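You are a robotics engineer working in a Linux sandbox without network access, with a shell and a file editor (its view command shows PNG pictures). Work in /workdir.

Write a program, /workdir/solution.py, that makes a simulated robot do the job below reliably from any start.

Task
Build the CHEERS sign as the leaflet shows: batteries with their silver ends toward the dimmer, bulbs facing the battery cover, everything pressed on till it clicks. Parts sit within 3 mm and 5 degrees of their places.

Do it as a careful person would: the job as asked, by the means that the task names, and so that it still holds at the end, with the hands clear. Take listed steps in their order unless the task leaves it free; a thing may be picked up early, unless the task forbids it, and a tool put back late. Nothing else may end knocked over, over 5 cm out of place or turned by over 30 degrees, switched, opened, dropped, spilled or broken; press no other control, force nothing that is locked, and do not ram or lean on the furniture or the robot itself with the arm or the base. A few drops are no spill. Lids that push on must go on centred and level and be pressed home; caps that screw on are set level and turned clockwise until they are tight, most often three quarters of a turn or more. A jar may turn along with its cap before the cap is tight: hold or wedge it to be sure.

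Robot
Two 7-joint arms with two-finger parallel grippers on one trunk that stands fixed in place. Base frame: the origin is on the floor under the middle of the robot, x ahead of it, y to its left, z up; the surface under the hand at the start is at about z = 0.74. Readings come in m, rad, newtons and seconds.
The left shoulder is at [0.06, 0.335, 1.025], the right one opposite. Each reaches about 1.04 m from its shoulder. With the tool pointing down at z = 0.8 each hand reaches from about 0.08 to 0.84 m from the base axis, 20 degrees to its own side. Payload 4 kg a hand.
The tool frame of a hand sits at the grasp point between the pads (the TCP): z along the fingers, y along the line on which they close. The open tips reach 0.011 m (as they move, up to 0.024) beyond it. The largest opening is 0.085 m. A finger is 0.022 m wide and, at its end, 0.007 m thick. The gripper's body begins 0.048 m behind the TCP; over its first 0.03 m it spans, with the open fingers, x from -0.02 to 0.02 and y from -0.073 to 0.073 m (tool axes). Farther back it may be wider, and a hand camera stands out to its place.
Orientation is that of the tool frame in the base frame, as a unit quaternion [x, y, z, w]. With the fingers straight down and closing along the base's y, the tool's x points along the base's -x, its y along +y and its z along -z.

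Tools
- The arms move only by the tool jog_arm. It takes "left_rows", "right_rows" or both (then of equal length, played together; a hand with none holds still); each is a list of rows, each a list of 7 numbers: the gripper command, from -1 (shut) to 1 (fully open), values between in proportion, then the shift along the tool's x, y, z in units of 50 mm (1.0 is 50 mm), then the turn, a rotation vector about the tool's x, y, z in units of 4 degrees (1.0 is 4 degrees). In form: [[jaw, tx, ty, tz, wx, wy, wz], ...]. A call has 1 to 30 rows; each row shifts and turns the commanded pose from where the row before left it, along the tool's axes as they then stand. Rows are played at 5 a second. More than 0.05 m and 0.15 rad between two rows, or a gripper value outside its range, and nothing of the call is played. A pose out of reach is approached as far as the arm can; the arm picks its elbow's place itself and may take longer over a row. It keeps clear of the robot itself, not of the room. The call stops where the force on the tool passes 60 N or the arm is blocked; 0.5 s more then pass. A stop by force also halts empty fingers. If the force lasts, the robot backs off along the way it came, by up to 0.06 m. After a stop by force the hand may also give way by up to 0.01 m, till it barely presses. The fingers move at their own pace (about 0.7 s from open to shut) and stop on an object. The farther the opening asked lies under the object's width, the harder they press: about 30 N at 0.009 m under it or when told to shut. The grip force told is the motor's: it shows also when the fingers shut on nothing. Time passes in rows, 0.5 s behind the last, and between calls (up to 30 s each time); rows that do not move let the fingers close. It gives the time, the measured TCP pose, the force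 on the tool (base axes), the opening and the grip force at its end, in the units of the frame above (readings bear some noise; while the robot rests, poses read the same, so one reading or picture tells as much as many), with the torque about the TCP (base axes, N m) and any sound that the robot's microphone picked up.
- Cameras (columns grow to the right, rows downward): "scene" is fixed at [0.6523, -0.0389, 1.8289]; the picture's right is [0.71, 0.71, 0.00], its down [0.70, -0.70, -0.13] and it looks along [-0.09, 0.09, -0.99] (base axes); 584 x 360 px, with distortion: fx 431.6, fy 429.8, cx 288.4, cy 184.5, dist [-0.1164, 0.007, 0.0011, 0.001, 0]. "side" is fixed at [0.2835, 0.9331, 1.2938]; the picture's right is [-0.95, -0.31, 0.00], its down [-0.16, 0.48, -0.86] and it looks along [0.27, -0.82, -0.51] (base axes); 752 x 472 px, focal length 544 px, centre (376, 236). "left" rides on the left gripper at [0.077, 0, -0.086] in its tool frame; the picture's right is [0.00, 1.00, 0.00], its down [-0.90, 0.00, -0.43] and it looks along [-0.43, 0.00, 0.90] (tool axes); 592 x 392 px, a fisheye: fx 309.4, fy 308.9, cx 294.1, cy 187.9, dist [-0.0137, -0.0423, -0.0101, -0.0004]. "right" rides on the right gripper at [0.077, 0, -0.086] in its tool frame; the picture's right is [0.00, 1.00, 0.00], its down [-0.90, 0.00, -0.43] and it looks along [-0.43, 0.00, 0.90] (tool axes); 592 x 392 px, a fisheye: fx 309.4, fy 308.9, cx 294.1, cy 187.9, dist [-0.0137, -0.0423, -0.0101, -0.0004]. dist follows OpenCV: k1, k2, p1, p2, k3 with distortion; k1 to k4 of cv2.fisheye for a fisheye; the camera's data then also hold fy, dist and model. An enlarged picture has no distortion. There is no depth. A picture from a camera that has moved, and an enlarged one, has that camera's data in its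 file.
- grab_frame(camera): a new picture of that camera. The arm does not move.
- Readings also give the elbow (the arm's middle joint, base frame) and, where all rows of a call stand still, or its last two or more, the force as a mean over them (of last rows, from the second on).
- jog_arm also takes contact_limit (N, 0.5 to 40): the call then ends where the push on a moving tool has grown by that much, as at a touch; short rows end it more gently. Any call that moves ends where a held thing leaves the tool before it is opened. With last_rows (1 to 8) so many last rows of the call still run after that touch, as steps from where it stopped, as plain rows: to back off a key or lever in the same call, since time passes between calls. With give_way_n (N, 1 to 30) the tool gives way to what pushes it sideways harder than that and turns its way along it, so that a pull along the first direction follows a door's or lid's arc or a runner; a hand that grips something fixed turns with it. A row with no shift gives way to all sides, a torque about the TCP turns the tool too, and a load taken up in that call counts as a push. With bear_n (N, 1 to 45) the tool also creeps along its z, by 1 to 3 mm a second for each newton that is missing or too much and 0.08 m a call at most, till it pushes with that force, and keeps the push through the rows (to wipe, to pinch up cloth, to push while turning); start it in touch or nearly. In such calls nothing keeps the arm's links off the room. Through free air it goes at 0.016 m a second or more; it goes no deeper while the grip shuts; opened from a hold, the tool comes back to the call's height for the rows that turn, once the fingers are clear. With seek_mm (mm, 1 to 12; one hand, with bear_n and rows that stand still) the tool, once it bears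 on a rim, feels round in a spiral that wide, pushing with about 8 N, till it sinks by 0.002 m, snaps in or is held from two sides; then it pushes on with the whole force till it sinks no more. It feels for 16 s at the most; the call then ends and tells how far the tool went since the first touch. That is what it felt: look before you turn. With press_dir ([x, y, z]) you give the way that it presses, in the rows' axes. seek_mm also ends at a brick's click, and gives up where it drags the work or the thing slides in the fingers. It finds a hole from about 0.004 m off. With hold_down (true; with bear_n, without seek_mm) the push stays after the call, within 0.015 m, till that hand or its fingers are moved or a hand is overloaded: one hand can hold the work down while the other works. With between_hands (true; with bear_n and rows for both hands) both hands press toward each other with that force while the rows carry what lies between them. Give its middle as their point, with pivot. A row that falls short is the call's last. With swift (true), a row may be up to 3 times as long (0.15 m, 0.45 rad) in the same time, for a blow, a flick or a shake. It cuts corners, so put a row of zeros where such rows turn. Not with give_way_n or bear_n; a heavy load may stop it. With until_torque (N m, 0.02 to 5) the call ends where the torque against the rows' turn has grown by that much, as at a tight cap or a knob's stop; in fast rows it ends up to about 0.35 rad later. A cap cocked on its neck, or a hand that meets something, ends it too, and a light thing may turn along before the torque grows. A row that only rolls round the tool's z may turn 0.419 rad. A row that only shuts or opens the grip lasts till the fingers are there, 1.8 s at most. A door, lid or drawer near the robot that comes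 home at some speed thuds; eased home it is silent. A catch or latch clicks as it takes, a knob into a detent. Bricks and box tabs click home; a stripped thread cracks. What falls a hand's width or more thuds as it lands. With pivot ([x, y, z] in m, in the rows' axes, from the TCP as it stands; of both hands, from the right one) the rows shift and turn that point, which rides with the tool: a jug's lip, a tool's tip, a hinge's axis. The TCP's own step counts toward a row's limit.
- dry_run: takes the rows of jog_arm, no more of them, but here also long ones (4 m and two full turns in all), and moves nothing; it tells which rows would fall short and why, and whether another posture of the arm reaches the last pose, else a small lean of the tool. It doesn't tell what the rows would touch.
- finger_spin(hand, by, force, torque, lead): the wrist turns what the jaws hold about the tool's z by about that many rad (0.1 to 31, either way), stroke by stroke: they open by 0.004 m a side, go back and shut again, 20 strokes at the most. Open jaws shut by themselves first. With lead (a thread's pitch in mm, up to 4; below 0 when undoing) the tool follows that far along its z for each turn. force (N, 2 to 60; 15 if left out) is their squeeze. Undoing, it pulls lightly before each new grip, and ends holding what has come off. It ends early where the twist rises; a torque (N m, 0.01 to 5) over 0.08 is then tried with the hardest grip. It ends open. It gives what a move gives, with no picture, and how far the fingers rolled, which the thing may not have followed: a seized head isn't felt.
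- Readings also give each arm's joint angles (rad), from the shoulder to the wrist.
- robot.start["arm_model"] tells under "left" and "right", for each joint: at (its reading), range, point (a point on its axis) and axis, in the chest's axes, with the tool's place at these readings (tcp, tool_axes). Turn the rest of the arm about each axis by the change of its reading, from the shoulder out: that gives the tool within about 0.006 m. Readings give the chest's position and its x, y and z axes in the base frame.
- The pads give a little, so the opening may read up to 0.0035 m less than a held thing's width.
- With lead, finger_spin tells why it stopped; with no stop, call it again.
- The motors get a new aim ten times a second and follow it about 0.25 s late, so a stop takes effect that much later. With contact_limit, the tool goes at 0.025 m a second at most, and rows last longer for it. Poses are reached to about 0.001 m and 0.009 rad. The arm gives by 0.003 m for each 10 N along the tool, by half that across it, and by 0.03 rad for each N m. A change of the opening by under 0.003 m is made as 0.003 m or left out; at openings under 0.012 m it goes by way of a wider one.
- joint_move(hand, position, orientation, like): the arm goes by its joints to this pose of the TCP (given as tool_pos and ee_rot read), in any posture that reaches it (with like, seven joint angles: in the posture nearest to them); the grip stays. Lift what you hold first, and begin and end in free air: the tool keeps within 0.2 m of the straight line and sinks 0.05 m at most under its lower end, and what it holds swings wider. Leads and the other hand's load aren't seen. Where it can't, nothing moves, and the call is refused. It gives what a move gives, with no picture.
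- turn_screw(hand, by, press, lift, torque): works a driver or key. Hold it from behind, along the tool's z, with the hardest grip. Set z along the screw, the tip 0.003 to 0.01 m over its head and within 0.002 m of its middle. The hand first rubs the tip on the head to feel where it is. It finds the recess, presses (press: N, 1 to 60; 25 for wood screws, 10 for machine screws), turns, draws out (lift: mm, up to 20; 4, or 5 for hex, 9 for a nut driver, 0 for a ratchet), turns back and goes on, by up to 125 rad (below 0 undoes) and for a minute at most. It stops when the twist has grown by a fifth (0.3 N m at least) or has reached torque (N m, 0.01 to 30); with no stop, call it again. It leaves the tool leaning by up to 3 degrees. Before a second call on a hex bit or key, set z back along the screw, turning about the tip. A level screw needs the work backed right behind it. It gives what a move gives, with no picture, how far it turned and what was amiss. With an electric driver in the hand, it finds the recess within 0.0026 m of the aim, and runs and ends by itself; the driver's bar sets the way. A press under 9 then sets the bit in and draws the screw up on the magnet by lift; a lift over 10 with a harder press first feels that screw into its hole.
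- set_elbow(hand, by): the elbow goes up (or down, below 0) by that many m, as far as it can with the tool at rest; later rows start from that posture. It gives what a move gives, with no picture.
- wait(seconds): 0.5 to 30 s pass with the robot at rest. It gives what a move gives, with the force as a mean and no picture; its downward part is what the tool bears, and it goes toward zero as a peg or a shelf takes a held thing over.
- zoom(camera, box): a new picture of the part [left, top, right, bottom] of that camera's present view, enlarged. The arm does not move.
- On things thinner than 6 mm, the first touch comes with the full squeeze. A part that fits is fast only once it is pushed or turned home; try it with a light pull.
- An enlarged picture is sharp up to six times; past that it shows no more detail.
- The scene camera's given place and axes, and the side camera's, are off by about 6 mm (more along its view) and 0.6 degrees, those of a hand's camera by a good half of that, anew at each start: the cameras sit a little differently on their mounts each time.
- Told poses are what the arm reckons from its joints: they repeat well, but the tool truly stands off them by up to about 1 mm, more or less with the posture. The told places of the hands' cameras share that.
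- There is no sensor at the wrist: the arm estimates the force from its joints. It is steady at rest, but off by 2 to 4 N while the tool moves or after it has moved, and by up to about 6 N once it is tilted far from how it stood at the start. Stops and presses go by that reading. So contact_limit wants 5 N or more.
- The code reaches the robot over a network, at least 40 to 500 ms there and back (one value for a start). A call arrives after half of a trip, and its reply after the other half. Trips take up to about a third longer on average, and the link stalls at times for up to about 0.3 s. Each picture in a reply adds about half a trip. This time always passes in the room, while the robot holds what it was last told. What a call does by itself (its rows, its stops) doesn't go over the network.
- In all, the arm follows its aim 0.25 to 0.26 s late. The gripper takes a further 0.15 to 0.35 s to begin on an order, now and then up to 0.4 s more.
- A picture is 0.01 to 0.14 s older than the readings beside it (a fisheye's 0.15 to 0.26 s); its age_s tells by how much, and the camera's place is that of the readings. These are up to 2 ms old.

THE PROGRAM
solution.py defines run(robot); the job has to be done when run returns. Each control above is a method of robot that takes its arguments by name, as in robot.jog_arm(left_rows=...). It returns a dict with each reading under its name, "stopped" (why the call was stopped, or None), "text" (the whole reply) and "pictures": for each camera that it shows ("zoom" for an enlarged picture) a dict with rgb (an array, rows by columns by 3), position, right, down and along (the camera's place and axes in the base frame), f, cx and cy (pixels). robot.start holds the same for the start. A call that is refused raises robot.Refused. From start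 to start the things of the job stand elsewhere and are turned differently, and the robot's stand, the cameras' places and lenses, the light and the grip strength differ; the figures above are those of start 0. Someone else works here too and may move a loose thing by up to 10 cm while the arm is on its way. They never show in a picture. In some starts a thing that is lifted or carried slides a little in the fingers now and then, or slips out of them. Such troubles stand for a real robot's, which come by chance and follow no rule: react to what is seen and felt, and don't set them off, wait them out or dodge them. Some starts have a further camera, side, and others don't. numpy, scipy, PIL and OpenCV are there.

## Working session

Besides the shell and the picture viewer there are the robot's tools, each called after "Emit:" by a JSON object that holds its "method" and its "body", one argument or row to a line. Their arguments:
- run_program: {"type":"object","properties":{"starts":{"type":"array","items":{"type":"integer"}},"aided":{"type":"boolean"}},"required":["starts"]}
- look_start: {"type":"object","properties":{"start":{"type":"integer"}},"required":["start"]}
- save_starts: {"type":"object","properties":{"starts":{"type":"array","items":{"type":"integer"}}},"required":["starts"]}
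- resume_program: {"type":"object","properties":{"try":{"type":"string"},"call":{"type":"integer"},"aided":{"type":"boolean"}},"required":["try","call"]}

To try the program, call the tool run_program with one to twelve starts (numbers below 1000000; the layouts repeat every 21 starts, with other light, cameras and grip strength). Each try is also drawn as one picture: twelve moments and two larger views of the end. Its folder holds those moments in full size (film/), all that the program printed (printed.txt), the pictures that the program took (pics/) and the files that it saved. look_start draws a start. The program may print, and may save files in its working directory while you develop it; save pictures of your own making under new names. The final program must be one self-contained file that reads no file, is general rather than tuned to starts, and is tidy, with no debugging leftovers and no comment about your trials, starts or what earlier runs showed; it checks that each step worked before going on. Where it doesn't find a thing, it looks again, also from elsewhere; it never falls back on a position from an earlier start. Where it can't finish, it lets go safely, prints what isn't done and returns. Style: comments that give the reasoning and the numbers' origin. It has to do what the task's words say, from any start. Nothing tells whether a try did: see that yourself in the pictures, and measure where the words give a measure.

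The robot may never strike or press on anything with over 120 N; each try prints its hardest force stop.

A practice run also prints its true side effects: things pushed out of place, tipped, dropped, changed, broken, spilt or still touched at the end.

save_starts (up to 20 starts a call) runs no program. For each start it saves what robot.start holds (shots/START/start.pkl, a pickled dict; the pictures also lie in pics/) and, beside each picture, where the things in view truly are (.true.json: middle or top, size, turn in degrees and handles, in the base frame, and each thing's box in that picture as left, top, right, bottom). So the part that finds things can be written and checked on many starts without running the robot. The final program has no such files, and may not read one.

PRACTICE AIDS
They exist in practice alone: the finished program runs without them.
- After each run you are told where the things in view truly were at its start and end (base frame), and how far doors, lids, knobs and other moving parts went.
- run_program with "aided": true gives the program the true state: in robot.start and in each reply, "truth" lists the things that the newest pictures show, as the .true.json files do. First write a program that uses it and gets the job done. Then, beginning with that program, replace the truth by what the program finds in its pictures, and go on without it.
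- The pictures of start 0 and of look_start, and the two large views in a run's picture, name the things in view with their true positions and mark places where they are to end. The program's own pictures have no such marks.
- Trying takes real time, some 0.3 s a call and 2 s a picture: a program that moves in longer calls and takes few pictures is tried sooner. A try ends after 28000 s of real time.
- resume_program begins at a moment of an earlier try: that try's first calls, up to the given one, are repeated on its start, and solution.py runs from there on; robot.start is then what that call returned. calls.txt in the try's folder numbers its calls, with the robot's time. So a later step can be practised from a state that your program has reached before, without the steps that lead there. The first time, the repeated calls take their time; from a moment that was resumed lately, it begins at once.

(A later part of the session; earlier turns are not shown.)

```bash
cd /workdir && cat build.sh ed.py && wc -l src/* && cat src/p5_arm.py
```

```text
cd /workdir; if [ "$1" = final ]; then cat src/p[0-9]_*.py > solution.py; else cat src/p[0-9]_*.py src/z_dev.py > solution.py; fi; python -c "import ast;ast.parse(open('solution.py').read())"; wc -l solution.py
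def sub(f,a,b,n=1):
    s=open(f).read(); assert s.count(a)>=1,(f,a); assert n==0 or s.count(a)==n,(f,a,s.count(a)); open(f,'w').write(s.replace(a,b))
def between(f,a,b,new):
    s=open(f).read(); assert s.count(a)==1,(f,a,s.count(a)); i=s.index(a); j=s.index(b,i+1) if b else len(s); open(f,'w').write(s[:i]+new+s[j:])
P1,P2,P3,P4,P5,P6,P7,DV='src/p1_geometry.py src/p2_shapes.py src/p3_vision.py src/p4_table.py src/p5_arm.py src/p6_planner.py src/p7_job.py src/z_dev.py'.split()
    94 src/exp_core.py
    83 src/p1_geometry.py
   191 src/p2_shapes.py
   413 src/p3_vision.py
   326 src/p4_table.py
   128 src/p5_arm.py
   383 src/p6_planner.py
   443 src/p7_job.py
    24 src/z_collect.py
   109 src/z_dev.py
  2194 total
# ------------------------------------------------------------------------------------------
# An arm: its geometry, and the robot's controls in terms of poses.
# ------------------------------------------------------------------------------------------

class Setback(Exception):
    """A step did not work; the job looks again and plans anew."""


class Impasse(Exception):
    """Nothing is left to try."""


@dataclass
class Mount:
    pose: np.ndarray   # a camera's, in the tool's frame


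class Arm:
    # The left arm as robot.start["arm_model"] describes it; the right arm is its mirror image.
    SHOULDER = np.array([60.0, 330.0, 1025.0])
    UPPER_ARM = np.array([0.0, 11.8, 420.8])
    FOREARM = np.array([0.0, -13.0, 314.3])
    HAND = 309.5
    # The joints' ranges, less 0.2 rad for jog_arm to work in. The elbow (4th) and the wrist
    # (6th) also stay a little bent, since a straight one can't follow a line.
    LOWEST = np.array([-2.85, -2.0, -2.85, 0.35, -2.85, 0.3, -2.85])
    HIGHEST = np.array([2.85, 2.0, 2.85, 2.33, 2.85, 1.88, 2.85])
    SWIVELS = np.linspace(-1.2, 1.2, 13)   # the third joint's angles that are tried

    def __init__(self, robot, side):
        self.robot, self.side = robot, side
        self.mirror = np.diag([1.0, 1.0 if side == "left" else -1.0, 1.0, 1.0])
        self.shoulder = self.mirror[:3, :3] @ self.SHOULDER
        self.opening = 85.0    # as last asked for
        self.clicked = False   # whether a click has been heard since this was last cleared
        self.note(robot.start)
        picture = robot.start["pictures"][side]
        camera = shift(*1000 * np.array(picture["position"]))
        axes = np.c_[picture["right"], picture["down"], picture["along"]]
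        camera[:3, :3] = Rotation.from_matrix(axes).as_matrix()   # told in few digits, so made square
        self.mount = Mount(inv(self.pose) @ camera)

    def note(self, reply):
        self.pose = shift(*1000 * np.array(reply[f"{self.side}_tool_pos"]))
        self.pose[:3, :3] = Rotation.from_quat(reply[f"{self.side}_ee_rot"]).as_matrix()
        self.joints = np.array(reply[f"{self.side}_joint angles"])
        self.width = 1000 * reply[f"{self.side}_width"]
        self.clicked |= bool(re.search(r"^heard.*(snap|click)", reply.get("text", ""), re.MULTILINE))
        return reply

    def chain(self, joints):
        """For rows of joint angles: the tool's poses, and ten points along the arm's links."""
        q = np.atleast_2d(joints).T
        upper = spin(2, -q[0]) @ spin(1, q[1])
        lower = upper @ spin(2, q[2]) @ spin(1, q[3])
        tools = np.tile(np.eye(4), (q.shape[1], 1, 1))
        tools[:, :3, :3] = lower @ spin(2, q[4]) @ spin(1, q[5]) @ spin(2, q[6] + np.pi)
        links = np.stack([upper @ self.UPPER_ARM, lower @ self.FOREARM, self.HAND * tools[:, :3, 2]], 1)
        points = self.SHOULDER + np.clip(np.arange(10)[:, None] / 3 - np.arange(3), 0, 1) @ links
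        tools[:, :3, 3] = points[:, -1]
        return self.mirror @ tools @ self.mirror, points @ self.mirror[:3, :3]

    def postures(self, tool):
        """Joint angles that give a tool pose, a row for each of SWIVELS; nan where none do."""
        tool, q3 = self.mirror @ tool @ self.mirror, self.SWIVELS
        wrist = tool[:3, 3] - self.HAND * tool[:3, 2] - self.SHOULDER
        (_, a1, l1), (_, a2, l2) = self.UPPER_ARM, self.FOREARM
        # The wrist's distance fixes the elbow, its height the second joint, its bearing the first.
        straight, aside = 2 * l1 * l2, 2 * a1 * l2 * np.sin(q3)
        rest = wrist @ wrist - a1 ** 2 - a2 ** 2 - l1 ** 2 - l2 ** 2 - 2 * a1 * a2 * np.cos(q3)
        with np.errstate(invalid="ignore"):
            q4 = np.arctan2(aside, straight) + np.arccos(rest / np.hypot(straight, aside))
            elbow = spin(2, q3) @ spin(1, q4)
            span = elbow @ self.FOREARM + self.UPPER_ARM
            q2 = np.arccos(wrist[2] / np.hypot(span[:, 0], span[:, 2])) - np.arctan2(span[:, 0], span[:, 2])
        span = np.einsum("nij,nj->ni", spin(1, q2), span)
        q1 = np.arctan2(span[:, 1], span[:, 0]) - np.arctan2(wrist[1], wrist[0])
        hand = np.swapaxes(spin(2, -q1) @ spin(1, q2) @ elbow, 1, 2) @ tool[:3, :3]
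        joints = np.c_[q1, q2, q3, q4, np.arctan2(hand[:, 1, 2], hand[:, 0, 2]),
                       np.arccos(np.clip(hand[:, 2, 2], -1, 1)), np.arctan2(-hand[:, 2, 1], hand[:, 2, 0])]
        joints[~((joints > self.LOWEST) & (joints < self.HIGHEST)).all(1)] = np.nan
        return joints

    def solids(self, whole):
        """What of this arm can block a camera's view: the fingers alone, or all of it."""
        tip = fingertip(self.width)
        boxes = finger_boxes(self.width, tip) + hand_boxes(self.width, tip)[:None if whole else 3]
        solids = [carry(self.pose, block(*box)) for box in boxes]
        if whole:
            points, cube = self.chain(self.joints)[1][0], block(*[(-60, 60)] * 3)
            solids += [np.vstack([a + cube, b + cube]) for a, b in zip(points[:8], points[1:9])]
        return solids

    def play(self, steps, **options):
        """Rows from steps of three shifts in mm and a turn in degrees, in the tool's axes."""
        rows = [[self.opening / 42.5 - 1, *np.divide(step, (50, 50, 50, 4, 4, 4))] for step in steps]
        return self.note(self.robot.jog_arm(**{f"{self.side}_rows": np.array(rows).tolist()}, **options))

    def jog(self, goal, stride=20.0, **options):
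        """Go straight to a pose, from the measured one, in rows of about stride mm."""
        way = untwist(inv(self.pose) @ goal)
        count = int(np.clip(np.ceil(max(norm(way[:3]) / stride, norm(way[3:]) / 5)), 1, 30))
        turned = Rotation.from_rotvec(np.outer(np.arange(count) / -count, way[3:]), degrees=True)
        return self.play(np.c_[turned.apply(way[:3]), np.tile(way[3:], (count, 1))] / count, **options)

    def swing(self, joints):
        """Go to a posture by turning all joints evenly. With a load, joint_move refuses some long
        ways but takes their halves."""
        tool = self.chain(joints)[0][0]
        try:
            return self.note(self.robot.joint_move(
                hand=self.side, position=(tool[:3, 3] / 1000).tolist(),
                orientation=Rotation.from_matrix(tool[:3, :3]).as_quat().tolist(), like=joints.tolist()))
        except self.robot.Refused:
            if abs(joints - self.joints).max() < 0.3:
                raise
        reply = self.swing((self.joints + joints) / 2)
        return reply if reply["stopped"] else self.swing(joints)

    def set_opening(self, opening):
        self.opening = float(np.clip(opening, 0, 85))
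        self.play([np.zeros(6)])

    def press(self, force, **options):
        """Push straight down for 2 s."""
        self.play(np.zeros((10, 6)), bear_n=force, press_dir=(-self.pose[2, :3]).tolist(), **options)
```

```bash
cd /workdir && cat src/p7_job.py
```

```text
# ------------------------------------------------------------------------------------------
# The job.
# ------------------------------------------------------------------------------------------

# The leaflet's steps in their order: each part with its seat in the base's frame. A battery's
# z, its silver end, points along the base's x to the dimmer; the figures' -y faces the cover.
STEPS = [*[("battery", shift(*holder, BASE_TOP + 11) @ turn("y", 90)) for holder in HOLDERS],
         ("cover", shift(*HOLDERS[1], BASE_TOP)),
         ("knob", shift(*DIMMER, BASE_TOP)),
         *[(kind, shift(*socket, BASE_TOP))
           for kind, socket in zip(["shamrock", *"CHEERS", "shamrock"], SOCKETS)]]


class Job:
    ZOOM = [134, 10, 454, 330]   # the fisheye's middle: 70 degrees wide, the fingers at the bottom
    TOUCH = 6                    # N; the force reading wanders by 2 to 4 N in a move
    # How high above its seat a part that is out of line comes to rest: on the holder's dividers,
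    # on the holder itself, on the shaft, or on the pins. Then the greatest height from which it is
    # pressed: a battery or the cover that is pushed on one end would only swing in the fingers, and
    # so would a knob that has slid down in them.
    HEIGHTS = {"battery": (15, 12), "cover": (19, 16), "knob": (11, 12), **dict.fromkeys(FIGURES, (10, 18))}

    def __init__(self, robot):
        self.robot = robot
        self.arms = [Arm(robot, side) for side in ("left", "right")]
        self.table = Table(kind for kind, _ in STEPS)
        self.planner = Planner(self.arms, self.table)
        self.held = None      # the grasp, while a thing is in a hand
        self.looks = 0        # since the base was last seen whole
        self.unfound = set()  # kinds that have been looked for in vain

    # ---- Getting about ---------------------------------------------------------------------

    def outline(self, arm):
        """The points of a hand and its load, and the relief that they have to stay above."""
        if self.held and self.held.arm is arm:
            return self.held.laden_skin, self.planner.airspace(self.held.thing)
        return gripper_skin(round(arm.opening), 0), self.planner.airspace()

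    def go(self, arm, joints):
        if abs(arm.joints - joints).max() > 0.02:
            self.rise(arm)
            for stop in self.planner.way(arm, joints, *self.outline(arm)):
                reply = arm.swing(stop)
                self.check_hold()
                if reply["stopped"]:
                    raise Setback(reply["stopped"])

    def travel(self, arm, joints):
        """One arm works at a time; the other is parked first."""
        other = self.planner.other(arm)
        if abs(other.joints - Planner.PARKED).max() > 0.2:
            self.go(other, Planner.PARKED)
        self.go(arm, joints)

    def rise(self, arm, at_least=0.0):
        """Straight up, till the hand is above everything near it."""
        points, airspace = self.outline(arm)
        height = max(at_least, 20 - airspace.clearance(arm.pose, points))
        if height > 3:
            arm.jog(raised(arm.pose, min(height, 130)), 12)

    def lower(self, arm, goal, expected=0):
        """Sideways to above a pose, then slowly down till it is reached or something is touched,
        as is expected below the given height. Returns how far above the pose the tool stopped."""
        height = arm.pose[2, 3] - goal[2, 3]
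        arm.jog(raised(goal, height), 10)
        for _ in range(6):
            # A long descent strays by up to 1.5, so it is aimed again shortly before the end.
            stop = 25 if height > 40 else 0
            reply = arm.jog(raised(goal, stop), 2.5, contact_limit=self.TOUCH)
            before, height = height, arm.pose[2, 3] - goal[2, 3]
            # A stray force reading also stops the tool, but doesn't keep it from going on.
            if (height < expected or before - height < 4) if reply["stopped"] else not stop:
                break
        self.check_hold()
        return height

    # ---- Looking ---------------------------------------------------------------------------

    def picture(self, arm):
        """An empty hand is first opened wide if there is room, so that its fingers hide less."""
        if arm.opening < 85 and not self.held:
            if self.planner.airspace().clearance(arm.pose, gripper_skin(85, 0)) > 0:
                arm.set_opening(85)
        arm.note(self.robot.wait(seconds=0.5))   # a picture is up to 0.26 s older than its pose
        self.check_hold()
        picture = self.robot.zoom(camera=arm.side, box=self.ZOOM)["pictures"]["zoom"]
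        return View(picture, arm.pose, arm.mount, arm.solids(False) + self.planner.other(arm).solids(True))

    def look(self, arm):
        """Take a picture, and bring the base, the load and the loose things up to date by it."""
        view = self.picture(arm)
        # Glare can also hide the base, so a view doesn't count against one that has just found it.
        self.looks += 1
        if not self.table.follow_base(view) and self.looks > 3:
            self.rise(arm)
            self.locate_base(arm)
            raise Setback("the base did not look as expected, and has been located anew")
        if self.held and self.held.thing.kind != "knob":   # which is too pale to be made out there
            self.measure_grip(view)
        self.table.update(view)
        return view

    def visit(self, arm, point, distance, yaw=0, look_ahead=0):
        """Go to where a point is seen, if there is such a place. yaw counts from the wrist's
        easiest position, in which the camera is on the far side of the hand."""
        bearing = heading(np.subtract(point, arm.shoulder))
        joints = self.planner.viewpoint(arm, point, distance, bearing + 180 + yaw, look_ahead)
        if joints is not None:
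            self.travel(arm, joints)
        return joints is not None

    def locate_base(self, arm):
        """Find the base from high above: where it last was, or about the space before the robot."""
        known = [self.table.base.middle[:2]] if self.table.base else []
        for x, y in known + [(580, 150), (580, 0), (580, 300), (480, 150), (680, 150), (580, -150)]:
            if self.visit(arm, (x, y, TABLE_Z), 480, look_ahead=-5):
                view = self.picture(arm)
                if self.table.find_base(view):
                    self.looks = 0
                    return view
        raise Setback("the base is not to be seen")

    def calibrate(self, arm):
        """A hand's camera sits some 4 mm and 0.4 degrees off its told pose. Views of the base
        from opposite sides, slants and distances tell that error from the base's own place."""
        views, base = [self.locate_base(arm)], self.table.base
        point = base.middle + (0, np.clip(arm.shoulder[1] - base.middle[1], -130, 130), 0)
        for yaw, look_ahead in ((-75, 25), (0, -15), (75, 25)):
            if self.visit(arm, point, 210, yaw, look_ahead):
                views.append(self.picture(arm))
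        before = base.pose, arm.mount.pose
        adjust(views, self.table.things, [Freedom(base, shift(*base.middle), (10, 10, 0, 0, 0, 3)),
                                          Freedom(arm.mount, arm.mount.pose, (4, 4, 6, 0.4, 0.4, 0.4))],
               (12, 8, 5, 3, 1.5, 1))
        if min(view.judge(base, self.table.things)[1] for view in views) < Table.LIKELY:
            base.pose, arm.mount.pose = before
            raise Setback("the views of the base don't agree")

    def find_leaflet(self):
        """It is of interest only as the one tall thing near the parts."""
        arm, base = self.arms[0], self.table.base
        for behind, distance, look_ahead in ((190, 430, -35), (240, 480, -45), (130, 380, -25)):
            views = [self.picture(arm) for side in (-50, 50, 150, 250)
                     if self.visit(arm, base.middle + (behind, side, 0), distance, 0, look_ahead)]
            if leaflet := sighted_leaflet(views, base):
                return self.table.things.append(leaflet)
        print("No leaflet is to be seen behind the base.")

    def survey(self, round_):
        """Where to look, from how far and with what yaw, to see all of the table. Each further
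        round does it from nearer and from other sides."""
        spots = [(140, 0), (140, 340), (-130, 340), (-130, 0), (-130, -340), (140, -340)]
        if round_:
            spots = [(x * (-1) ** row, 440 - 220 * row) for row in range(5) for x in (190, 0, -190)]
        return [(self.table.base.middle + (x, y, 0), 320 if round_ else 400, (0, 60, -60)[round_ % 3])
                for x, y in spots]

    def nearer_first(self, point):
        return sorted(self.arms, key=lambda arm: norm(point - arm.shoulder))

    def inspect(self, point, distance, yaw=0):
        for arm in self.nearer_first(point):
            if self.visit(arm, point, distance, yaw, look_ahead=-10 if point[0] > 620 else 5):
                return self.look(arm)
        return None

    def identify(self, thing):
        """Look squarely at a figure's face, or down on a battery, to learn which way round it is."""
        standing = thing.kind in FIGURES and abs(thing.pose[2, 1]) < 0.5
        for arm, yaw in itertools.product(self.nearer_first(thing.middle), (0, 180, 30, 210)):
            yaw += heading(thing.pose[:3, 1]) - heading(thing.middle - arm.shoulder)
            if self.visit(arm, thing.middle, 220, yaw, look_ahead=55 * standing):
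                self.look(arm)
            if thing.sided or thing not in self.table.things:
                return
        raise Setback(f"it can't be seen which way round the {thing.kind} is")

    def examine(self, kind, place):
        """Look at a place from three sides, to make out a part that may lie there in any pose."""
        for arm in self.nearer_first(place):
            views = [self.look(arm) for yaw, look_ahead in ((-70, 22), (70, 22), (0, -8))
                     if self.visit(arm, place, 230, yaw, look_ahead)]
            if len(views) > 1:
                return self.table.reconstruct(views, kind, place)

    def search(self, kind, rounds, done):
        """Look for a part till done() holds: round where it was last seen, then everywhere. After
        each stage, whatever has its colour and was not made out is examined."""
        stages = [self.survey(round_) for round_ in range(rounds)]
        if kind in self.table.last_seen:
            point = np.r_[self.table.last_seen.pop(kind)[:2], TABLE_Z]
            stages[:0] = [[(point, 330, 0)], [(point, 380, 80)]]
        for stage in stages:
            self.table.puzzles = []
            for sight in stage:
                self.inspect(*sight)
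                if done():
                    return True
            places = [thing.middle for thing in self.table.loose(kind) if thing.match < Table.SURE]
            places += [place for colour, place in self.table.puzzles if colour == COLOURS[kind]]
            for _ in range(3):
                if places:
                    self.examine(kind, places[0])
                    places = [place for place in places if norm(place - places[0]) > 60]
                    if done():
                        return True
        return False

    def take_stock(self):
        """A part whose place isn't known could be knocked over, or have another put on top of it."""
        for kind in self.table.lacking():
            if kind in self.table.lacking() and kind not in self.unfound:
                if not self.search(kind, 2, lambda: kind not in self.table.lacking()):
                    self.unfound.add(kind)
        self.unfound &= set(self.table.lacking())

    # ---- Holding ---------------------------------------------------------------------------

    def check_hold(self):
        """The fingers close further once a thing has slipped out."""
        grasp = self.held
        if grasp:
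            grasp.thing.pose = grasp.arm.pose @ grasp.grip
            if grasp.arm.width < grasp.pinch.width - 8 and not grasp.arm.clicked:
                self.table.forget(grasp.thing)
                self.held = self.table.carried = None
                grasp.arm.set_opening(85)
                raise Setback(f"the {grasp.thing.kind} has slipped out of the fingers")

    def measure_grip(self, view):
        """The pads fix a thing across them, but it can slide down between them. One picture tells
        such a slide badly, so it is believed only where it fits much better."""
        grasp, things = self.held, self.table.things
        thing, tool = grasp.thing, grasp.arm.pose
        if view.judge(thing, things)[0] < 0.2:   # hidden by its neighbour, whose edges would mislead
            return
        before, fall, fits = thing.pose, tool[:3, :3] @ (tool[2, :3] * (-1, 0, -1)), []
        for slide in (0, 4, 8, 13, 19, 26, 33, 40):
            thing.pose = shift(*slide * fall) @ before
            frame = shift(*thing.middle - tool[:3, 3]) @ tool
            miss = adjust([view], things, [Freedom(thing, frame, (3, 1, min(slide, 1), 0.3, 0.3, 0.3))],
                          (5, 3, 1.5, 1))
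            fits.append((miss * (1.3 if slide else 1), slide, thing.pose))
            if miss < 0.5:
                break
        _, slide, thing.pose = min(fits, key=lambda fit: fit[0])
        grasp.grip = inv(tool) @ thing.pose
        # In a long slide a thing may also swing, which the camera can't see from where it is.
        if slide > 10 or view.judge(thing, things)[1] < Table.LIKELY:
            grasp.trusted = False

    def take(self, grasp):
        arm, thing = grasp.arm, grasp.thing
        place, planned = thing.middle, thing.pose
        arm.set_opening(min(arm.opening, grasp.opening))   # the way there may be too narrow for more
        self.travel(arm, grasp.joints)
        view = self.look(arm)
        # It may have been moved, or have been taken for something else from afar.
        thing = min(self.table.loose(thing.kind), key=lambda it: norm(it.middle - place), default=None)
        if thing is None or norm(thing.middle - place) > 12:
            raise Setback(f"the {grasp.thing.kind} is not where it was")
        if not thing.examined and min(thing.match, view.judge(thing, self.table.things)[1]) < 0.75:
            thing.match = min(thing.match, 0.75)
            return self.examine(thing.kind, thing.middle)
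        grasp.thing = thing
        self.planner.refresh(grasp, planned)
        arm.set_opening(grasp.opening)
        thing.examined = False
        if self.lower(arm, grasp.tool) > 2:
            raise Setback(f"the fingers met something on their way to the {thing.kind}")
        grasp.grip = shift(*(inv(arm.pose) @ grasp.tool)[:3, 3] * (1, 0, 1)) @ grasp.grip
        arm.set_opening(0)
        if abs(arm.width - grasp.pinch.width) > 4.5:
            arm.set_opening(grasp.opening)
            raise Setback(f"the fingers did not close on the {thing.kind} as they should")
        # From here on a touch ends each descent, so the tips may come right down to the table.
        self.held, self.table.carried, grasp.skim, arm.clicked = grasp, thing, -2.5, False
        thing.match, thing.askew = 1, False
        self.rise(arm, Planner.HOVER)
        self.check_hold()

    def let_go(self):
        grasp, arm = self.held, self.held.arm
        grasp.thing.pose = arm.pose @ grasp.grip
        arm.set_opening(grasp.opening)
        self.held = self.table.carried = None
        self.rise(arm, Planner.HOVER)

    def set_down(self, move):
        grasp, arm = move.grasp, move.grasp.arm
        self.travel(arm, move.joints)
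        self.look(arm)
        others, airspace, _ = self.planner.surroundings(grasp.thing, 1)
        if not (self.planner.placings(grasp, [move.target], others, airspace, False)
                and others.clearance(move.target, thing_skin(grasp.thing.kind)) > -5):
            raise Setback("the spot is taken, or the part has slid too far in the fingers")
        # An early touch is either something on that spot or, if it comes again, the table itself
        # under a part that hangs lower than is thought.
        if self.lower(arm, raised(move.target @ inv(grasp.grip), -4), 6) > 9 and grasp.trusted:
            grasp.trusted = False
            raise Setback(f"the {grasp.thing.kind} met something above the table")
        self.let_go()
        grasp.thing.pose = move.target

    def unload(self):
        """Put the load on any free spot, or else gently on whatever is under it."""
        grasp = self.held
        if move := self.planner.onward(grasp, None):
            return self.set_down(move)
        self.check_hold()
        self.lower(grasp.arm, raised(grasp.arm.pose, TABLE_Z - grasp.thing.bottom))
        self.let_go()

    def fit(self, move, seat):
        """Line the held part up with its seat by pictures that show both, and press it home."""
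        grasp, arm, base = move.grasp, move.grasp.arm, self.table.base
        thing, (rim, pressable) = grasp.thing, self.HEIGHTS[grasp.thing.kind]
        seat = min((seat @ twin for twin in twins(thing.kind)),
                   key=lambda pose: norm(untwist(inv(base.pose @ pose) @ move.target)[3:]))

        def aim():
            self.look(arm)
            if not grasp.can_fit(base.pose @ seat):
                raise Setback(f"the {thing.kind} has slid too far in the fingers")
            return base.pose @ seat @ inv(grasp.grip)

        self.travel(arm, move.joints)
        self.lower(arm, raised(aim(), rim + 8))
        for attempt in range(3):
            goal = aim()
            height = self.lower(arm, goal, rim + 2)
            if height < pressable:
                if not arm.clicked and (height > rim - 3 or attempt):
                    arm.press(25, seek_mm=3 + attempt)
                arm.press(25 + 5 * attempt)
            if arm.clicked:
                self.let_go()
                return self.table.fix(thing, seat)
            self.check_hold()
            arm.jog(raised(arm.pose, max(goal[2, 3] + rim + 8 - arm.pose[2, 3], 5)), 5)
        grasp.trusted, thing.sided = False, 0   # so that it is put down, looked at and grasped anew
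        raise Setback(f"the {thing.kind} does not click home")

    def confirm(self, thing, arm):
        """A click tells that a part is fast; a picture has to show that it is so in its own place."""
        for yaw in (None, 0, 70, -70):
            view = self.look(arm) if yaw is None else self.inspect(thing.middle, 240, yaw)
            if view:
                middle = thing.middle
                adjust([view], self.table.things, [sliding(thing, 2, 2)], (5, 3, 1.5, 1))
                there = view.judge(thing, self.table.things)[1] > 0.5 and norm(thing.middle - middle) < 3
                self.table.carry_fitted()
                if there:
                    return
        raise Setback(f"the {thing.kind} has clicked, but is not seen in its place")

    # ---- The steps -------------------------------------------------------------------------

    def persist(self, action, tries):
        """Repeat an action, drawing back after each setback, till it goes through."""
        for left in reversed(range(tries)):
            try:
                return action()
            except (Setback, self.robot.Refused) as setback:
                print(f"Setback: {setback}")
                if not left:
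                    raise
                for arm in self.arms:
                    self.rise(arm)

    def build(self, kind, seat):
        """Bring one part to its seat, by as many moves as that takes."""
        planner = self.planner
        planner.spoilt_tools, planner.spoilt_spots = [], []

        def advance():
            for _ in range(12):
                if not self.held:
                    self.take_stock()
                goal = self.table.base.pose @ seat
                if self.held:
                    move = planner.onward(self.held, goal if self.held.thing.kind == kind else None)
                    if move is None:
                        self.unload()
                    elif move.final:
                        with self.noting(planner.spoilt_tools, move.target @ inv(move.grasp.grip)):
                            self.fit(move, seat)
                        return move.grasp
                    else:
                        with self.noting(planner.spoilt_spots, move.target[:2, 3]):
                            self.set_down(move)
                elif (move := planner.plan(kind, goal)) is None:
                    if planner.spoilt_tools:   # a grasp that has failed before is better than none
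                        planner.spoilt_tools.clear()
                    elif not self.search(kind, 4, lambda: planner.plan(kind, goal)):
                        raise Impasse(f"no {kind} is to be seen where it can be taken")
                elif move.final and not move.grasp.thing.sided:
                    self.identify(move.grasp.thing)
                else:
                    with self.noting(planner.spoilt_tools, move.grasp.tool):
                        self.take(move.grasp)
            raise Setback(f"the {kind} comes no nearer to its place")

        grasp = self.persist(advance, 14)
        self.persist(lambda: self.confirm(grasp.thing, grasp.arm), 3)

    @contextmanager
    def noting(self, spoilt, item):
        """Put an item on a list if there is a setback."""
        try:
            yield
        except (Setback, self.robot.Refused):
            spoilt.append(item)
            raise

    def prepare(self):
        for arm in reversed(self.arms):
            self.persist(lambda: self.calibrate(arm), 3)
        self.persist(self.find_leaflet, 3)
        for sight in self.survey(0):
            self.persist(lambda: self.inspect(*sight), 3)

    def clear_away(self):
        """Leave nothing in the fingers, and take both hands away."""
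        if self.held:
            self.unload()
        for arm in self.arms:
            self.go(arm, Planner.PARKED)


def run(robot):
    job, to_do = Job(robot), list(STEPS)
    try:
        job.prepare()
        while to_do:
            job.build(*to_do[0])
            to_do.pop(0)
    except (Setback, Impasse, robot.Refused) as reason:
        print(f"Giving up, as {reason}. Not done: " + ", ".join(kind for kind, _ in to_do))
    with suppress(Setback, robot.Refused):
        job.persist(job.clear_away, 3)
```

```bash
cd /workdir && cat src/p6_planner.py
```

```text
# ------------------------------------------------------------------------------------------
# Planning: how a part is held, by which hand, and where it is put down on the way.
# ------------------------------------------------------------------------------------------

@dataclass(frozen=True)
class Pinch:
    """Two opposite faces of a part that the pads can close on."""
    middle: tuple       # between the pads, in the part's frame
    axis: int           # along which the fingers close
    width: float
    depths: tuple       # how far the tips may reach past the middle, the best first
    cost: float = 0     # of using it rather than the surest one
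    fitting: float = 0  # the tool's greatest slant when fitting the part; 0: only for carrying
    leeway: float = 7   # how far from the middle the pads may then be


def figure_pinches(height, shoulders, spines, waist=0):
    return [Pinch((waist, -0.7, 50), 1, 17.5, (10,), fitting=20),   # bulbs and back
            Pinch((0, 0, 13), 0, 47, (8, 3.5, 1.5)),            # the foot's ends, to stand it up
            Pinch((0, 0, shoulders), 0, 44, (7, 4, 1), 2),
            *[Pinch((x, 0, height / 2), 2, height, (7, 4, 1), 2.5) for x in spines]]


# The holder leaves a gap of 28 for a finger of 22, so a battery goes in with little slant.
PINCHES = {
    **{kind: figure_pinches(76, 58, (0,)) for kind in "ESR"},
    # The C's middle is empty. When it lies on its spine, the tips can't go far past that.
    "C": figure_pinches(76, 58, (0,), waist=-8) + [Pinch((-8, -0.7, 50), 1, 17.5, (3,), 1)],
    "H": figure_pinches(76, 58, (-14, 14)),
    "shamrock": figure_pinches(72.5, 44, (0,)) + [Pinch((0, 0, 67), 0, 21, (7, 4, 1), 4)],   # its top leaf
    "battery": [Pinch((0, 0, 0), 1, 14, (5.3, 4, 2.5), fitting=10, leeway=2.5),
                *[Pinch((0, 0, z), 1, 14, (5.3, 4, 2.5), abs(z) / 12) for z in (-16, -8, 8, 16)],
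                *[Pinch((0, y, 0.3), 2, 50, (5.3, 3.5, 1.8), 2 + abs(y) / 5) for y in (-5, 0, 5)]],
    "cover": [Pinch((0, 0, 14), 1, 31, (8, 4), fitting=20),
              *[Pinch((x, 0, 14), 1, 31, (8, 4, 1, -2), 1) for x in (-45, 0, 45)]],
    "knob": [Pinch((0, 0, 10), 1, 22.4, (7, 4, 2), fitting=28),
             *[Pinch((0, 0, z), 1, 22.4, (3, 1.5), 1) for z in (4, 13)],   # to turn it over
             Pinch((0, 0, 8.6), 2, 17.2, (7, 4, 2), 2)],
}


@lru_cache(maxsize=None)
def gripper_skin(opening, width):
    """Points on the gripper. The fingers are as long as when they have closed to width; the
    hand's boxes are 4 larger all round, which its coarser points need."""
    tip = fingertip(width)
    return np.vstack([skin(*box, 3) for box in finger_boxes(opening, tip)]
                     + [skin(*(np.sort(box) + (-4, 4)), 10) for box in hand_boxes(opening, tip)])


@lru_cache(maxsize=None)
def thing_skin(kind):
    return skin(*BOUNDS[kind], 8)


class Relief:
    """The height of whatever is on the table, on a 1 mm grid, widened by a margin. Since the
    hand comes and goes straight down and up, a pose that is above the relief can be reached."""
    CORNER = np.array([0, -800])

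    def __init__(self, things, margin, under=None):
        self.height = np.full((1200, 1800), TABLE_Z, np.float32) if under is None else under.height.copy()
        for thing in things:
            for _, corners in SHAPES[thing.kind]:
                corners = carry(thing.pose, corners)
                hull = cv2.convexHull(np.round(corners[:, :2] - self.CORNER)[:, ::-1].astype(np.int32))
                left, top = np.maximum(hull.min((0, 1)) - margin - 1, 0)
                right, bottom = np.maximum(hull.max((0, 1)) + margin + 2, 0)
                window = self.height[top:bottom, left:right]
                if window.size:
                    patch = cv2.fillConvexPoly(np.zeros(window.shape, np.uint8), hull - (left, top), 1)
                    window[grown(patch, margin) & (window < corners[:, 2].max())] = corners[:, 2].max()

    def clearance(self, poses, points):
        points = carry(poses, points)
        row, column = np.moveaxis((points[..., :2] - self.CORNER + 0.5).astype(int), -1, 0)
        return (points[..., 2] - self.height[row.clip(0, 1199), column.clip(0, 1799)]).min()


@dataclass
class Grasp:
    arm: Arm
    thing: Thing
    pinch: Pinch
    opening: float       # of the fingers, while they come and go
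    tool: np.ndarray     # the tool's pose when it closes
    grip: np.ndarray     # the thing's pose in the tool's frame
    joints: np.ndarray = None   # the posture above it
    cost: float = 0
    skim: float = 1.5    # the tips' least height over what lies below: poses are good to about 1
    trusted: bool = True   # the grip is known well enough for fitting

    def can_fit(self, seat):
        """The pads must push it in about straight, and near enough to where they were meant to."""
        tool, off_centre = seat @ inv(self.grip), carry(self.grip, np.array(self.pinch.middle, float))[0, 0]
        return (self.trusted and slant(tool) < self.pinch.fitting and abs(tool[2, 1]) < 0.12
                and abs(off_centre) < self.pinch.leeway)

    def can_set_down(self, rest):
        """Beyond about 60 degrees of slant the boxes on the wrist touch the table."""
        tool = rest @ inv(self.grip)
        return slant(tool) < 63 and abs(tool[2, 1]) < 0.4 and carry(tool, self.skin)[:, 2].min() > self.skim

    @property
    def skin(self):
        return gripper_skin(self.opening, self.pinch.width)

    @property
    def laden_skin(self):
        return np.vstack([self.skin, carry(self.grip, thing_skin(self.thing.kind))])


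@dataclass
class Move:
    grasp: Grasp
    target: np.ndarray   # the thing's pose at the end
    joints: np.ndarray   # the posture above that
    final: bool          # the target is the thing's seat, not a stop on the table
    cost: float


class Planner:
    # Room left round other things, and between each open pad and the part: ample if it can be had.
    # The third figure is the greatest cost of a pinch that is allowed: a tight spot is the lesser evil.
    CARE = ((9, 7, 1.9), (4, 5, 1.9), (2, 3.5, 1.9), (4, 5, 9), (2, 3.5, 9), (1, 2.5, 9))
    HOVER = 65    # above a grasp; the tips then clear a standing figure, and the camera sees it
    # The idle arm waits with its hand 260 before its shoulder and 250 over the table.
    PARKED = np.array([0, -0.05, 0, 2.1, 0, 1.09, 0])

    def __init__(self, arms, table):
        self.arms, self.table = arms, table
        # Where something has gone wrong in the present step: tool poses, and spots to put a thing down.
        self.spoilt_tools, self.spoilt_spots = [], []

    def failures(self, tool):
        """How many there have been at about this pose. Each adds 3 to its cost, so that a second try
        differs from the first, and two rule a grasp out."""
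        return sum(norm(tool[:3, 3] - other[:3, 3]) < 15 and np.trace(tool.T[:3, :3] @ other[:3, :3]) > 2.96
                   for other in self.spoilt_tools)   # that trace means 11 degrees

    def other(self, arm):
        return self.arms[1 - self.arms.index(arm)]

    def room(self, arm, joints, idle):
        """The room that postures have to spare, between the links' middle lines and: the other
        arm, the columns under the shoulders, and the table's ends (a wall may stand 100 beyond)."""
        links, others = arm.chain(joints)[1][:, 2:], self.other(arm).chain(idle)[1][0]
        room = np.minimum(norm(links[:, :, None] - others).min((1, 2)) - 220, links[:, 4:, 0].min(1) - 230)
        if self.table.base:
            room = np.minimum(room, 635 - abs(links[..., 1] - self.table.base.pose[1, 3]).max(1))
        return room

    @staticmethod
    def strain(joints, start):
        """Low for an elbow that is up and bent, a wrist that isn't twisted, and a short way."""
        return (joints[..., 2] ** 2 + 0.3 * joints[..., 4] ** 2 + 3 * np.maximum(0.7 - joints[..., 3], 0)
                + 0.25 * abs(joints - start).max(-1))

    def posture(self, arm, tool, lift=0.0, start=None):
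        """The best posture at lift above a tool pose from which the arm can go down to it."""
        if norm(tool[:3, 3] - arm.HAND * tool[:3, 2] - arm.shoulder) > 730:
            return None
        low, high = arm.postures(tool), arm.postures(raised(tool, lift))
        fits = abs(low - high).max(1) < 1
        if fits.any():
            fits &= np.minimum(self.room(arm, low, self.PARKED), self.room(arm, high, self.PARKED)) > 0
        strain = np.where(fits, self.strain(high, arm.joints if start is None else start), np.inf)
        return high[np.argmin(strain)] if fits.any() else None

    def airspace(self, without=None):
        """The relief that a travelling hand keeps above."""
        return Relief([thing for thing in self.table.things if thing is not without], 14)

    def lift(self, tool, points, airspace):
        return max(self.HOVER, 20 - airspace.clearance(tool, points))

    def way(self, arm, goal, points, airspace):
        """Postures that lead to the goal: straight there if that is free, else with the arm
        raised at the shoulder, else by ever wider detours."""
        ends, up = np.array([arm.joints, goal]), -np.eye(7)[1]
        dice = np.random.default_rng(0)
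        detours = [[], *(ends + rise * up for rise in (0.08, 0.16, 0.28)),
                   *(np.clip(ends + 0.25 * up + dice.normal(0, spread, (2, 7)), arm.LOWEST, arm.HIGHEST)
                     for spread in np.linspace(0.05, 0.6, 600))]
        # A start that is already too close may be left, but must not get any worse.
        idle = self.other(arm).joints
        least_height = min(10, airspace.clearance(arm.chain(arm.joints)[0], points) - 1)
        least_room = min(-25, self.room(arm, arm.joints, idle)[0] - 5)
        for detour in detours:
            way = [arm.joints, *detour, goal]
            path = np.vstack([np.linspace(a, b, 3 + int(abs(b - a).max() / 0.03))
                              for a, b in zip(way, way[1:])])
            if (self.room(arm, path, idle).min() > least_room
                    and airspace.clearance(arm.chain(path)[0], points[::3]) > least_height):
                return [stop for a, b in zip(way, way[1:]) for stop in self.legs(arm, a, b)]
        raise Setback("there is no free way for the arm")

    def legs(self, arm, start, goal):
        """joint_move takes the even way only if the tool stays near the straight line (200 aside,
        50 under), so a way is halved till it does, with room to spare."""
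        places = arm.chain(np.linspace(start, goal, 21))[0][:, :3, 3]
        if (norm(places - np.linspace(places[0], places[-1], 21)).max() < 130
                and places[:, 2].min() > places[[0, -1], 2].min() - 30):
            return [goal]
        return self.legs(arm, start, (start + goal) / 2) + self.legs(arm, (start + goal) / 2, goal)

    def viewpoint(self, arm, point, distance, yaw, look_ahead):
        """A posture from which the hand's camera sees a point: as nearly as can be from the
        given distance, with the given yaw and that many degrees off the vertical."""
        airspace, wishes = self.airspace(), itertools.product(range(-180, 180, 20), range(-20, 41, 10))
        for more_yaw, more_ahead in sorted(wishes, key=lambda wish: abs(wish[0]) + 2 * abs(wish[1])):
            # The camera sits at (77, 0, -86) and looks 25.5 degrees off the fingers.
            tool = turn("z", yaw + more_yaw) @ turn("y", 25.5 - look_ahead - more_ahead) @ DOWN
            tool = shift(*point) @ tool @ turn("y", -25.5) @ shift(z=-distance) @ turn("y", 25.5) \
                @ shift(-77, 0, 86)
            joints = self.posture(arm, tool)
            if joints is not None and airspace.clearance(tool, gripper_skin(85, 0)) > 25:
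                return joints
        return None

    def holds(self, thing, pinches):
        """(cost, pinch, tool pose at the pinch's middle, the thing's pose once it is held) for each way
        of coming at a thing from above. The tool may swing about the closing line, and lean sideways
        a little to reach farther. A thin thing then rights itself; a wide one jams as it lay."""
        for pinch, twin, side in itertools.product(pinches, twins(thing.kind), (1, -1)):
            pose = thing.pose @ twin
            across = side * pose[:3, pinch.axis]
            if abs(across[2]) > 0.7 or side < 0 and thing.kind in SYMMETRY:
                continue
            along = np.cross(across, (0, 0, -1)) / norm(across[:2])
            frame = shift(*carry(pose, np.array(pinch.middle, float))[0])
            frame[:3, :3] = np.c_[along, across, np.cross(along, across)]
            most = {"knob": 0, "cover": 22}.get(thing.kind, 16)
            leans = [lean for lean in (0, 6, -6, 11, -11, 16, -16, 22, -22) if abs(lean) <= most]
            for swing, lean in itertools.product((0, 8, 16, 24, 33, 42, 52), leans):
                leaning = frame @ turn("x", lean)
                held = leaning @ inv(frame) @ pose if pinch.width < 20 else pose
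                cost = pinch.cost + (swing / 30) ** 2 + abs(lean) / 3 + 3 * abs(across[2])
                for pitch in {swing, -swing}:
                    yield cost, pinch, leaning @ turn("y", pitch), held

    def grasps(self, thing, pinches, gap, relief, airspace, useful):
        """The grasps that are free and within reach, the best first. useful(grasp) sorts out
        those that are of no use afterwards."""
        found = []
        for cost, pinch, middle, held in sorted(self.holds(thing, pinches), key=lambda hold: hold[0]):
            if len(found) > 12 and cost > min(grasp.cost for grasp in found) + 2:
                break
            # The last resort, for a thing far off, is to hold it by the lower corner of slanted pads.
            corner = min(pinch.depths[0] - 11 * abs(middle[2, 0]), pinch.depths[-1])
            for arm in self.arms:
                if norm(middle[:3, 3] - (arm.HAND + 20) * middle[:3, 2] - arm.shoulder) > 740:
                    continue
                for depth in pinch.depths + (corner,) * (gap == self.CARE[-1][1]):
                    tool = middle @ shift(z=depth - fingertip(pinch.width))
                    grasp = Grasp(arm, thing, pinch, min(pinch.width + 2 * gap, 85), tool, inv(tool) @ held,
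                                  trusted=not thing.askew)
                    if useful(grasp) and relief.clearance(grasp.tool, grasp.skin) > grasp.skim:
                        lift = self.lift(grasp.tool, grasp.laden_skin, airspace)
                        grasp.joints = self.posture(arm, grasp.tool, lift)
                        failures = self.failures(grasp.tool)
                        if grasp.joints is not None and failures < 2:
                            grasp.cost = cost + 3 * failures + self.strain(grasp.joints, arm.joints)
                            found.append(grasp)
                        break
        return sorted(found, key=lambda grasp: grasp.cost)

    def refresh(self, grasp, planned):
        """Carry a grasp over from the pose that it was planned for to the thing's latest one."""
        thing = grasp.thing
        tool = min((thing.pose @ twin @ inv(planned) @ grasp.tool for twin in twins(thing.kind)),
                   key=lambda tool: norm(untwist(inv(grasp.tool) @ tool)))
        change = untwist(inv(grasp.tool) @ tool)
        relief = Relief(self.table.things, 1)
        if (norm(change[:3]) > 12 or norm(change[3:]) > 8 or relief.clearance(tool, grasp.skin) < 0.5
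                or self.posture(grasp.arm, tool) is None):
            raise Setback(f"the {thing.kind} lies otherwise than was thought")
        grasp.tool = tool

    def placings(self, grasp, targets, relief, airspace, final):
        """The moves that bring a grasped thing to some of these poses, the easiest first."""
        moves = []
        for target in targets:
            tool = target @ inv(grasp.grip)
            if relief.clearance(tool, grasp.skin) > grasp.skim:
                lift = self.lift(tool, grasp.laden_skin, airspace)
                joints = self.posture(grasp.arm, tool, lift, grasp.joints)
                if joints is not None:
                    cost = grasp.cost + 3 * self.failures(tool) + self.strain(joints, grasp.joints)
                    moves.append(Move(grasp, target, joints, final, cost))
        return sorted(moves, key=lambda move: move.cost)

    def stops(self, kind, rest, near, airspace):
        """For each free spot before or beside the base, the poses that a thing can take there."""
        base = self.table.base.pose[:3, 3]
        spots = [np.array([x, y]) for x in base[0] + np.arange(-240, 1, 30)
                 for y in base[1] + np.arange(-440, 441, 40) if x > 330]
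        spots = [spot for spot in spots if all(norm(spot - other) > 80 for other in self.spoilt_spots[-3:])]
        for spot in sorted(spots, key=lambda spot: norm((spot - (base[0] - 160, near)) * (1.5, 1))):
            poses = [shift(*spot, TABLE_Z) @ turn("z", yaw) @ rest for yaw in range(0, 360, 30)]
            poses = [pose for pose in poses if airspace.clearance(pose, thing_skin(kind)) > -5]
            if poses:
                yield poses

    def surroundings(self, thing, margin):
        """Reliefs of all other things: for the fingers, for travelling, and for fitting (there the
        fingers belong close to the base, and to the neighbours)."""
        others = [other for other in self.table.things if other is not thing]
        return (Relief(others, margin), self.airspace(thing),
                Relief([other for other in others if other is not self.table.base], 2))

    def route(self, thing, seat, moves, care, around, held=None, tried=None):
        """The first of so many moves that bring a thing to its seat, or None. With no seat, any
        free spot will do. held is the grasp if the thing is in a hand already. tried counts the
        stops that are followed up: where 60 lead nowhere, thousands more would only take time."""
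        (_, gap, dearest), (others, airspace, on_base) = care, around
        tried = tried or itertools.count()

        def grasps(pinches, useful):
            if held:
                return [held] if held.pinch in pinches and useful(held) else []
            pinches = [pinch for pinch in pinches if pinch.cost <= dearest]
            return self.grasps(thing, pinches, gap, Relief([thing], 1, others), airspace, useful)

        if moves == 1 and seat is not None:
            found, seats = [], [seat @ twin for twin in twins(thing.kind)]
            for grasp in grasps([pinch for pinch in PINCHES[thing.kind] if pinch.fitting],
                                lambda grasp: grasp.can_fit(seat)):
                if not found or grasp.cost < min(move.cost for move in found):
                    found += self.placings(grasp, seats, on_base, airspace, True)
            return min(found, key=lambda move: move.cost, default=None)
        # The move before the fitting leaves the thing the way up in which it is fitted. Any other
        # leaves it as it lies, or as it hangs in the hand if that is all that can be done.
        rests = sorted(RESTS[thing.kind], key=lambda rest: -rest[2, :3] @ thing.pose[2, :3])
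        if moves == 2:
            rests = RESTS[thing.kind][:1]
        elif not held:
            rests = rests[:1]
        elif seat is None:
            rests += lying(thing.kind, DOWN @ shift(*-held.grip[:3, 3]) @ held.grip)
        near = thing.middle[1] if seat is None else (thing.middle[1] + 2 * seat[1, 3]) / 3
        for rest in rests:
            found = grasps(PINCHES[thing.kind], lambda grasp: grasp.can_set_down(rest))
            for i, grasp in enumerate(found):
                if sum(earlier.arm is grasp.arm for earlier in found[:i]) > 2:
                    continue
                for poses in itertools.islice(self.stops(thing.kind, rest, near, airspace), 40):
                    for move in self.placings(grasp, poses, others, airspace, False)[:4]:
                        there = Thing(thing.kind, move.target)
                        if next(tried) > 60:
                            return None
                        if seat is None or self.route(there, seat, moves - 1, care, around, tried=tried):
                            return move
        return None

    def onward(self, held, seat):
        """The move for a thing that is in the hand already."""
        goals = [(seat, moves) for moves in (1, 2, 3) if seat is not None] + [(None, 1)]
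        for (seat, moves), care in itertools.product(goals, self.CARE[:2]):
            around = self.surroundings(held.thing, care[0])
            if move := self.route(held.thing, seat, moves, care, around, held):
                return move
        return None

    def plan(self, kind, seat):
        """The next move toward having a thing of this kind on its seat, or None."""
        known = sorted((thing for thing in self.table.loose() if thing.match > Table.LIKELY),
                       key=lambda thing: (thing.match < 0.72, norm(thing.middle - seat[:3, 3])))
        things, counts = [thing for thing in known if thing.kind == kind], (1, 2, 3)
        # What has fallen on the base is in the way, and is cleared off first.
        if fallen := [thing for thing in known if self.table.support(thing) == BASE_TOP]:
            things, counts, seat = fallen, (1,), None
        for care, moves, thing in itertools.product(self.CARE, counts, things):
            if move := self.route(thing, seat, moves, care, self.surroundings(thing, care[0])):
                return move
        # It is hemmed in: a neighbour has to go.
        for care, thing, other in itertools.product(self.CARE, things, known):
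            if other is not thing and norm(other.middle - thing.middle) < 110:
                if move := self.route(other, None, 1, care, self.surroundings(other, care[0])):
                    return move
        return None
```

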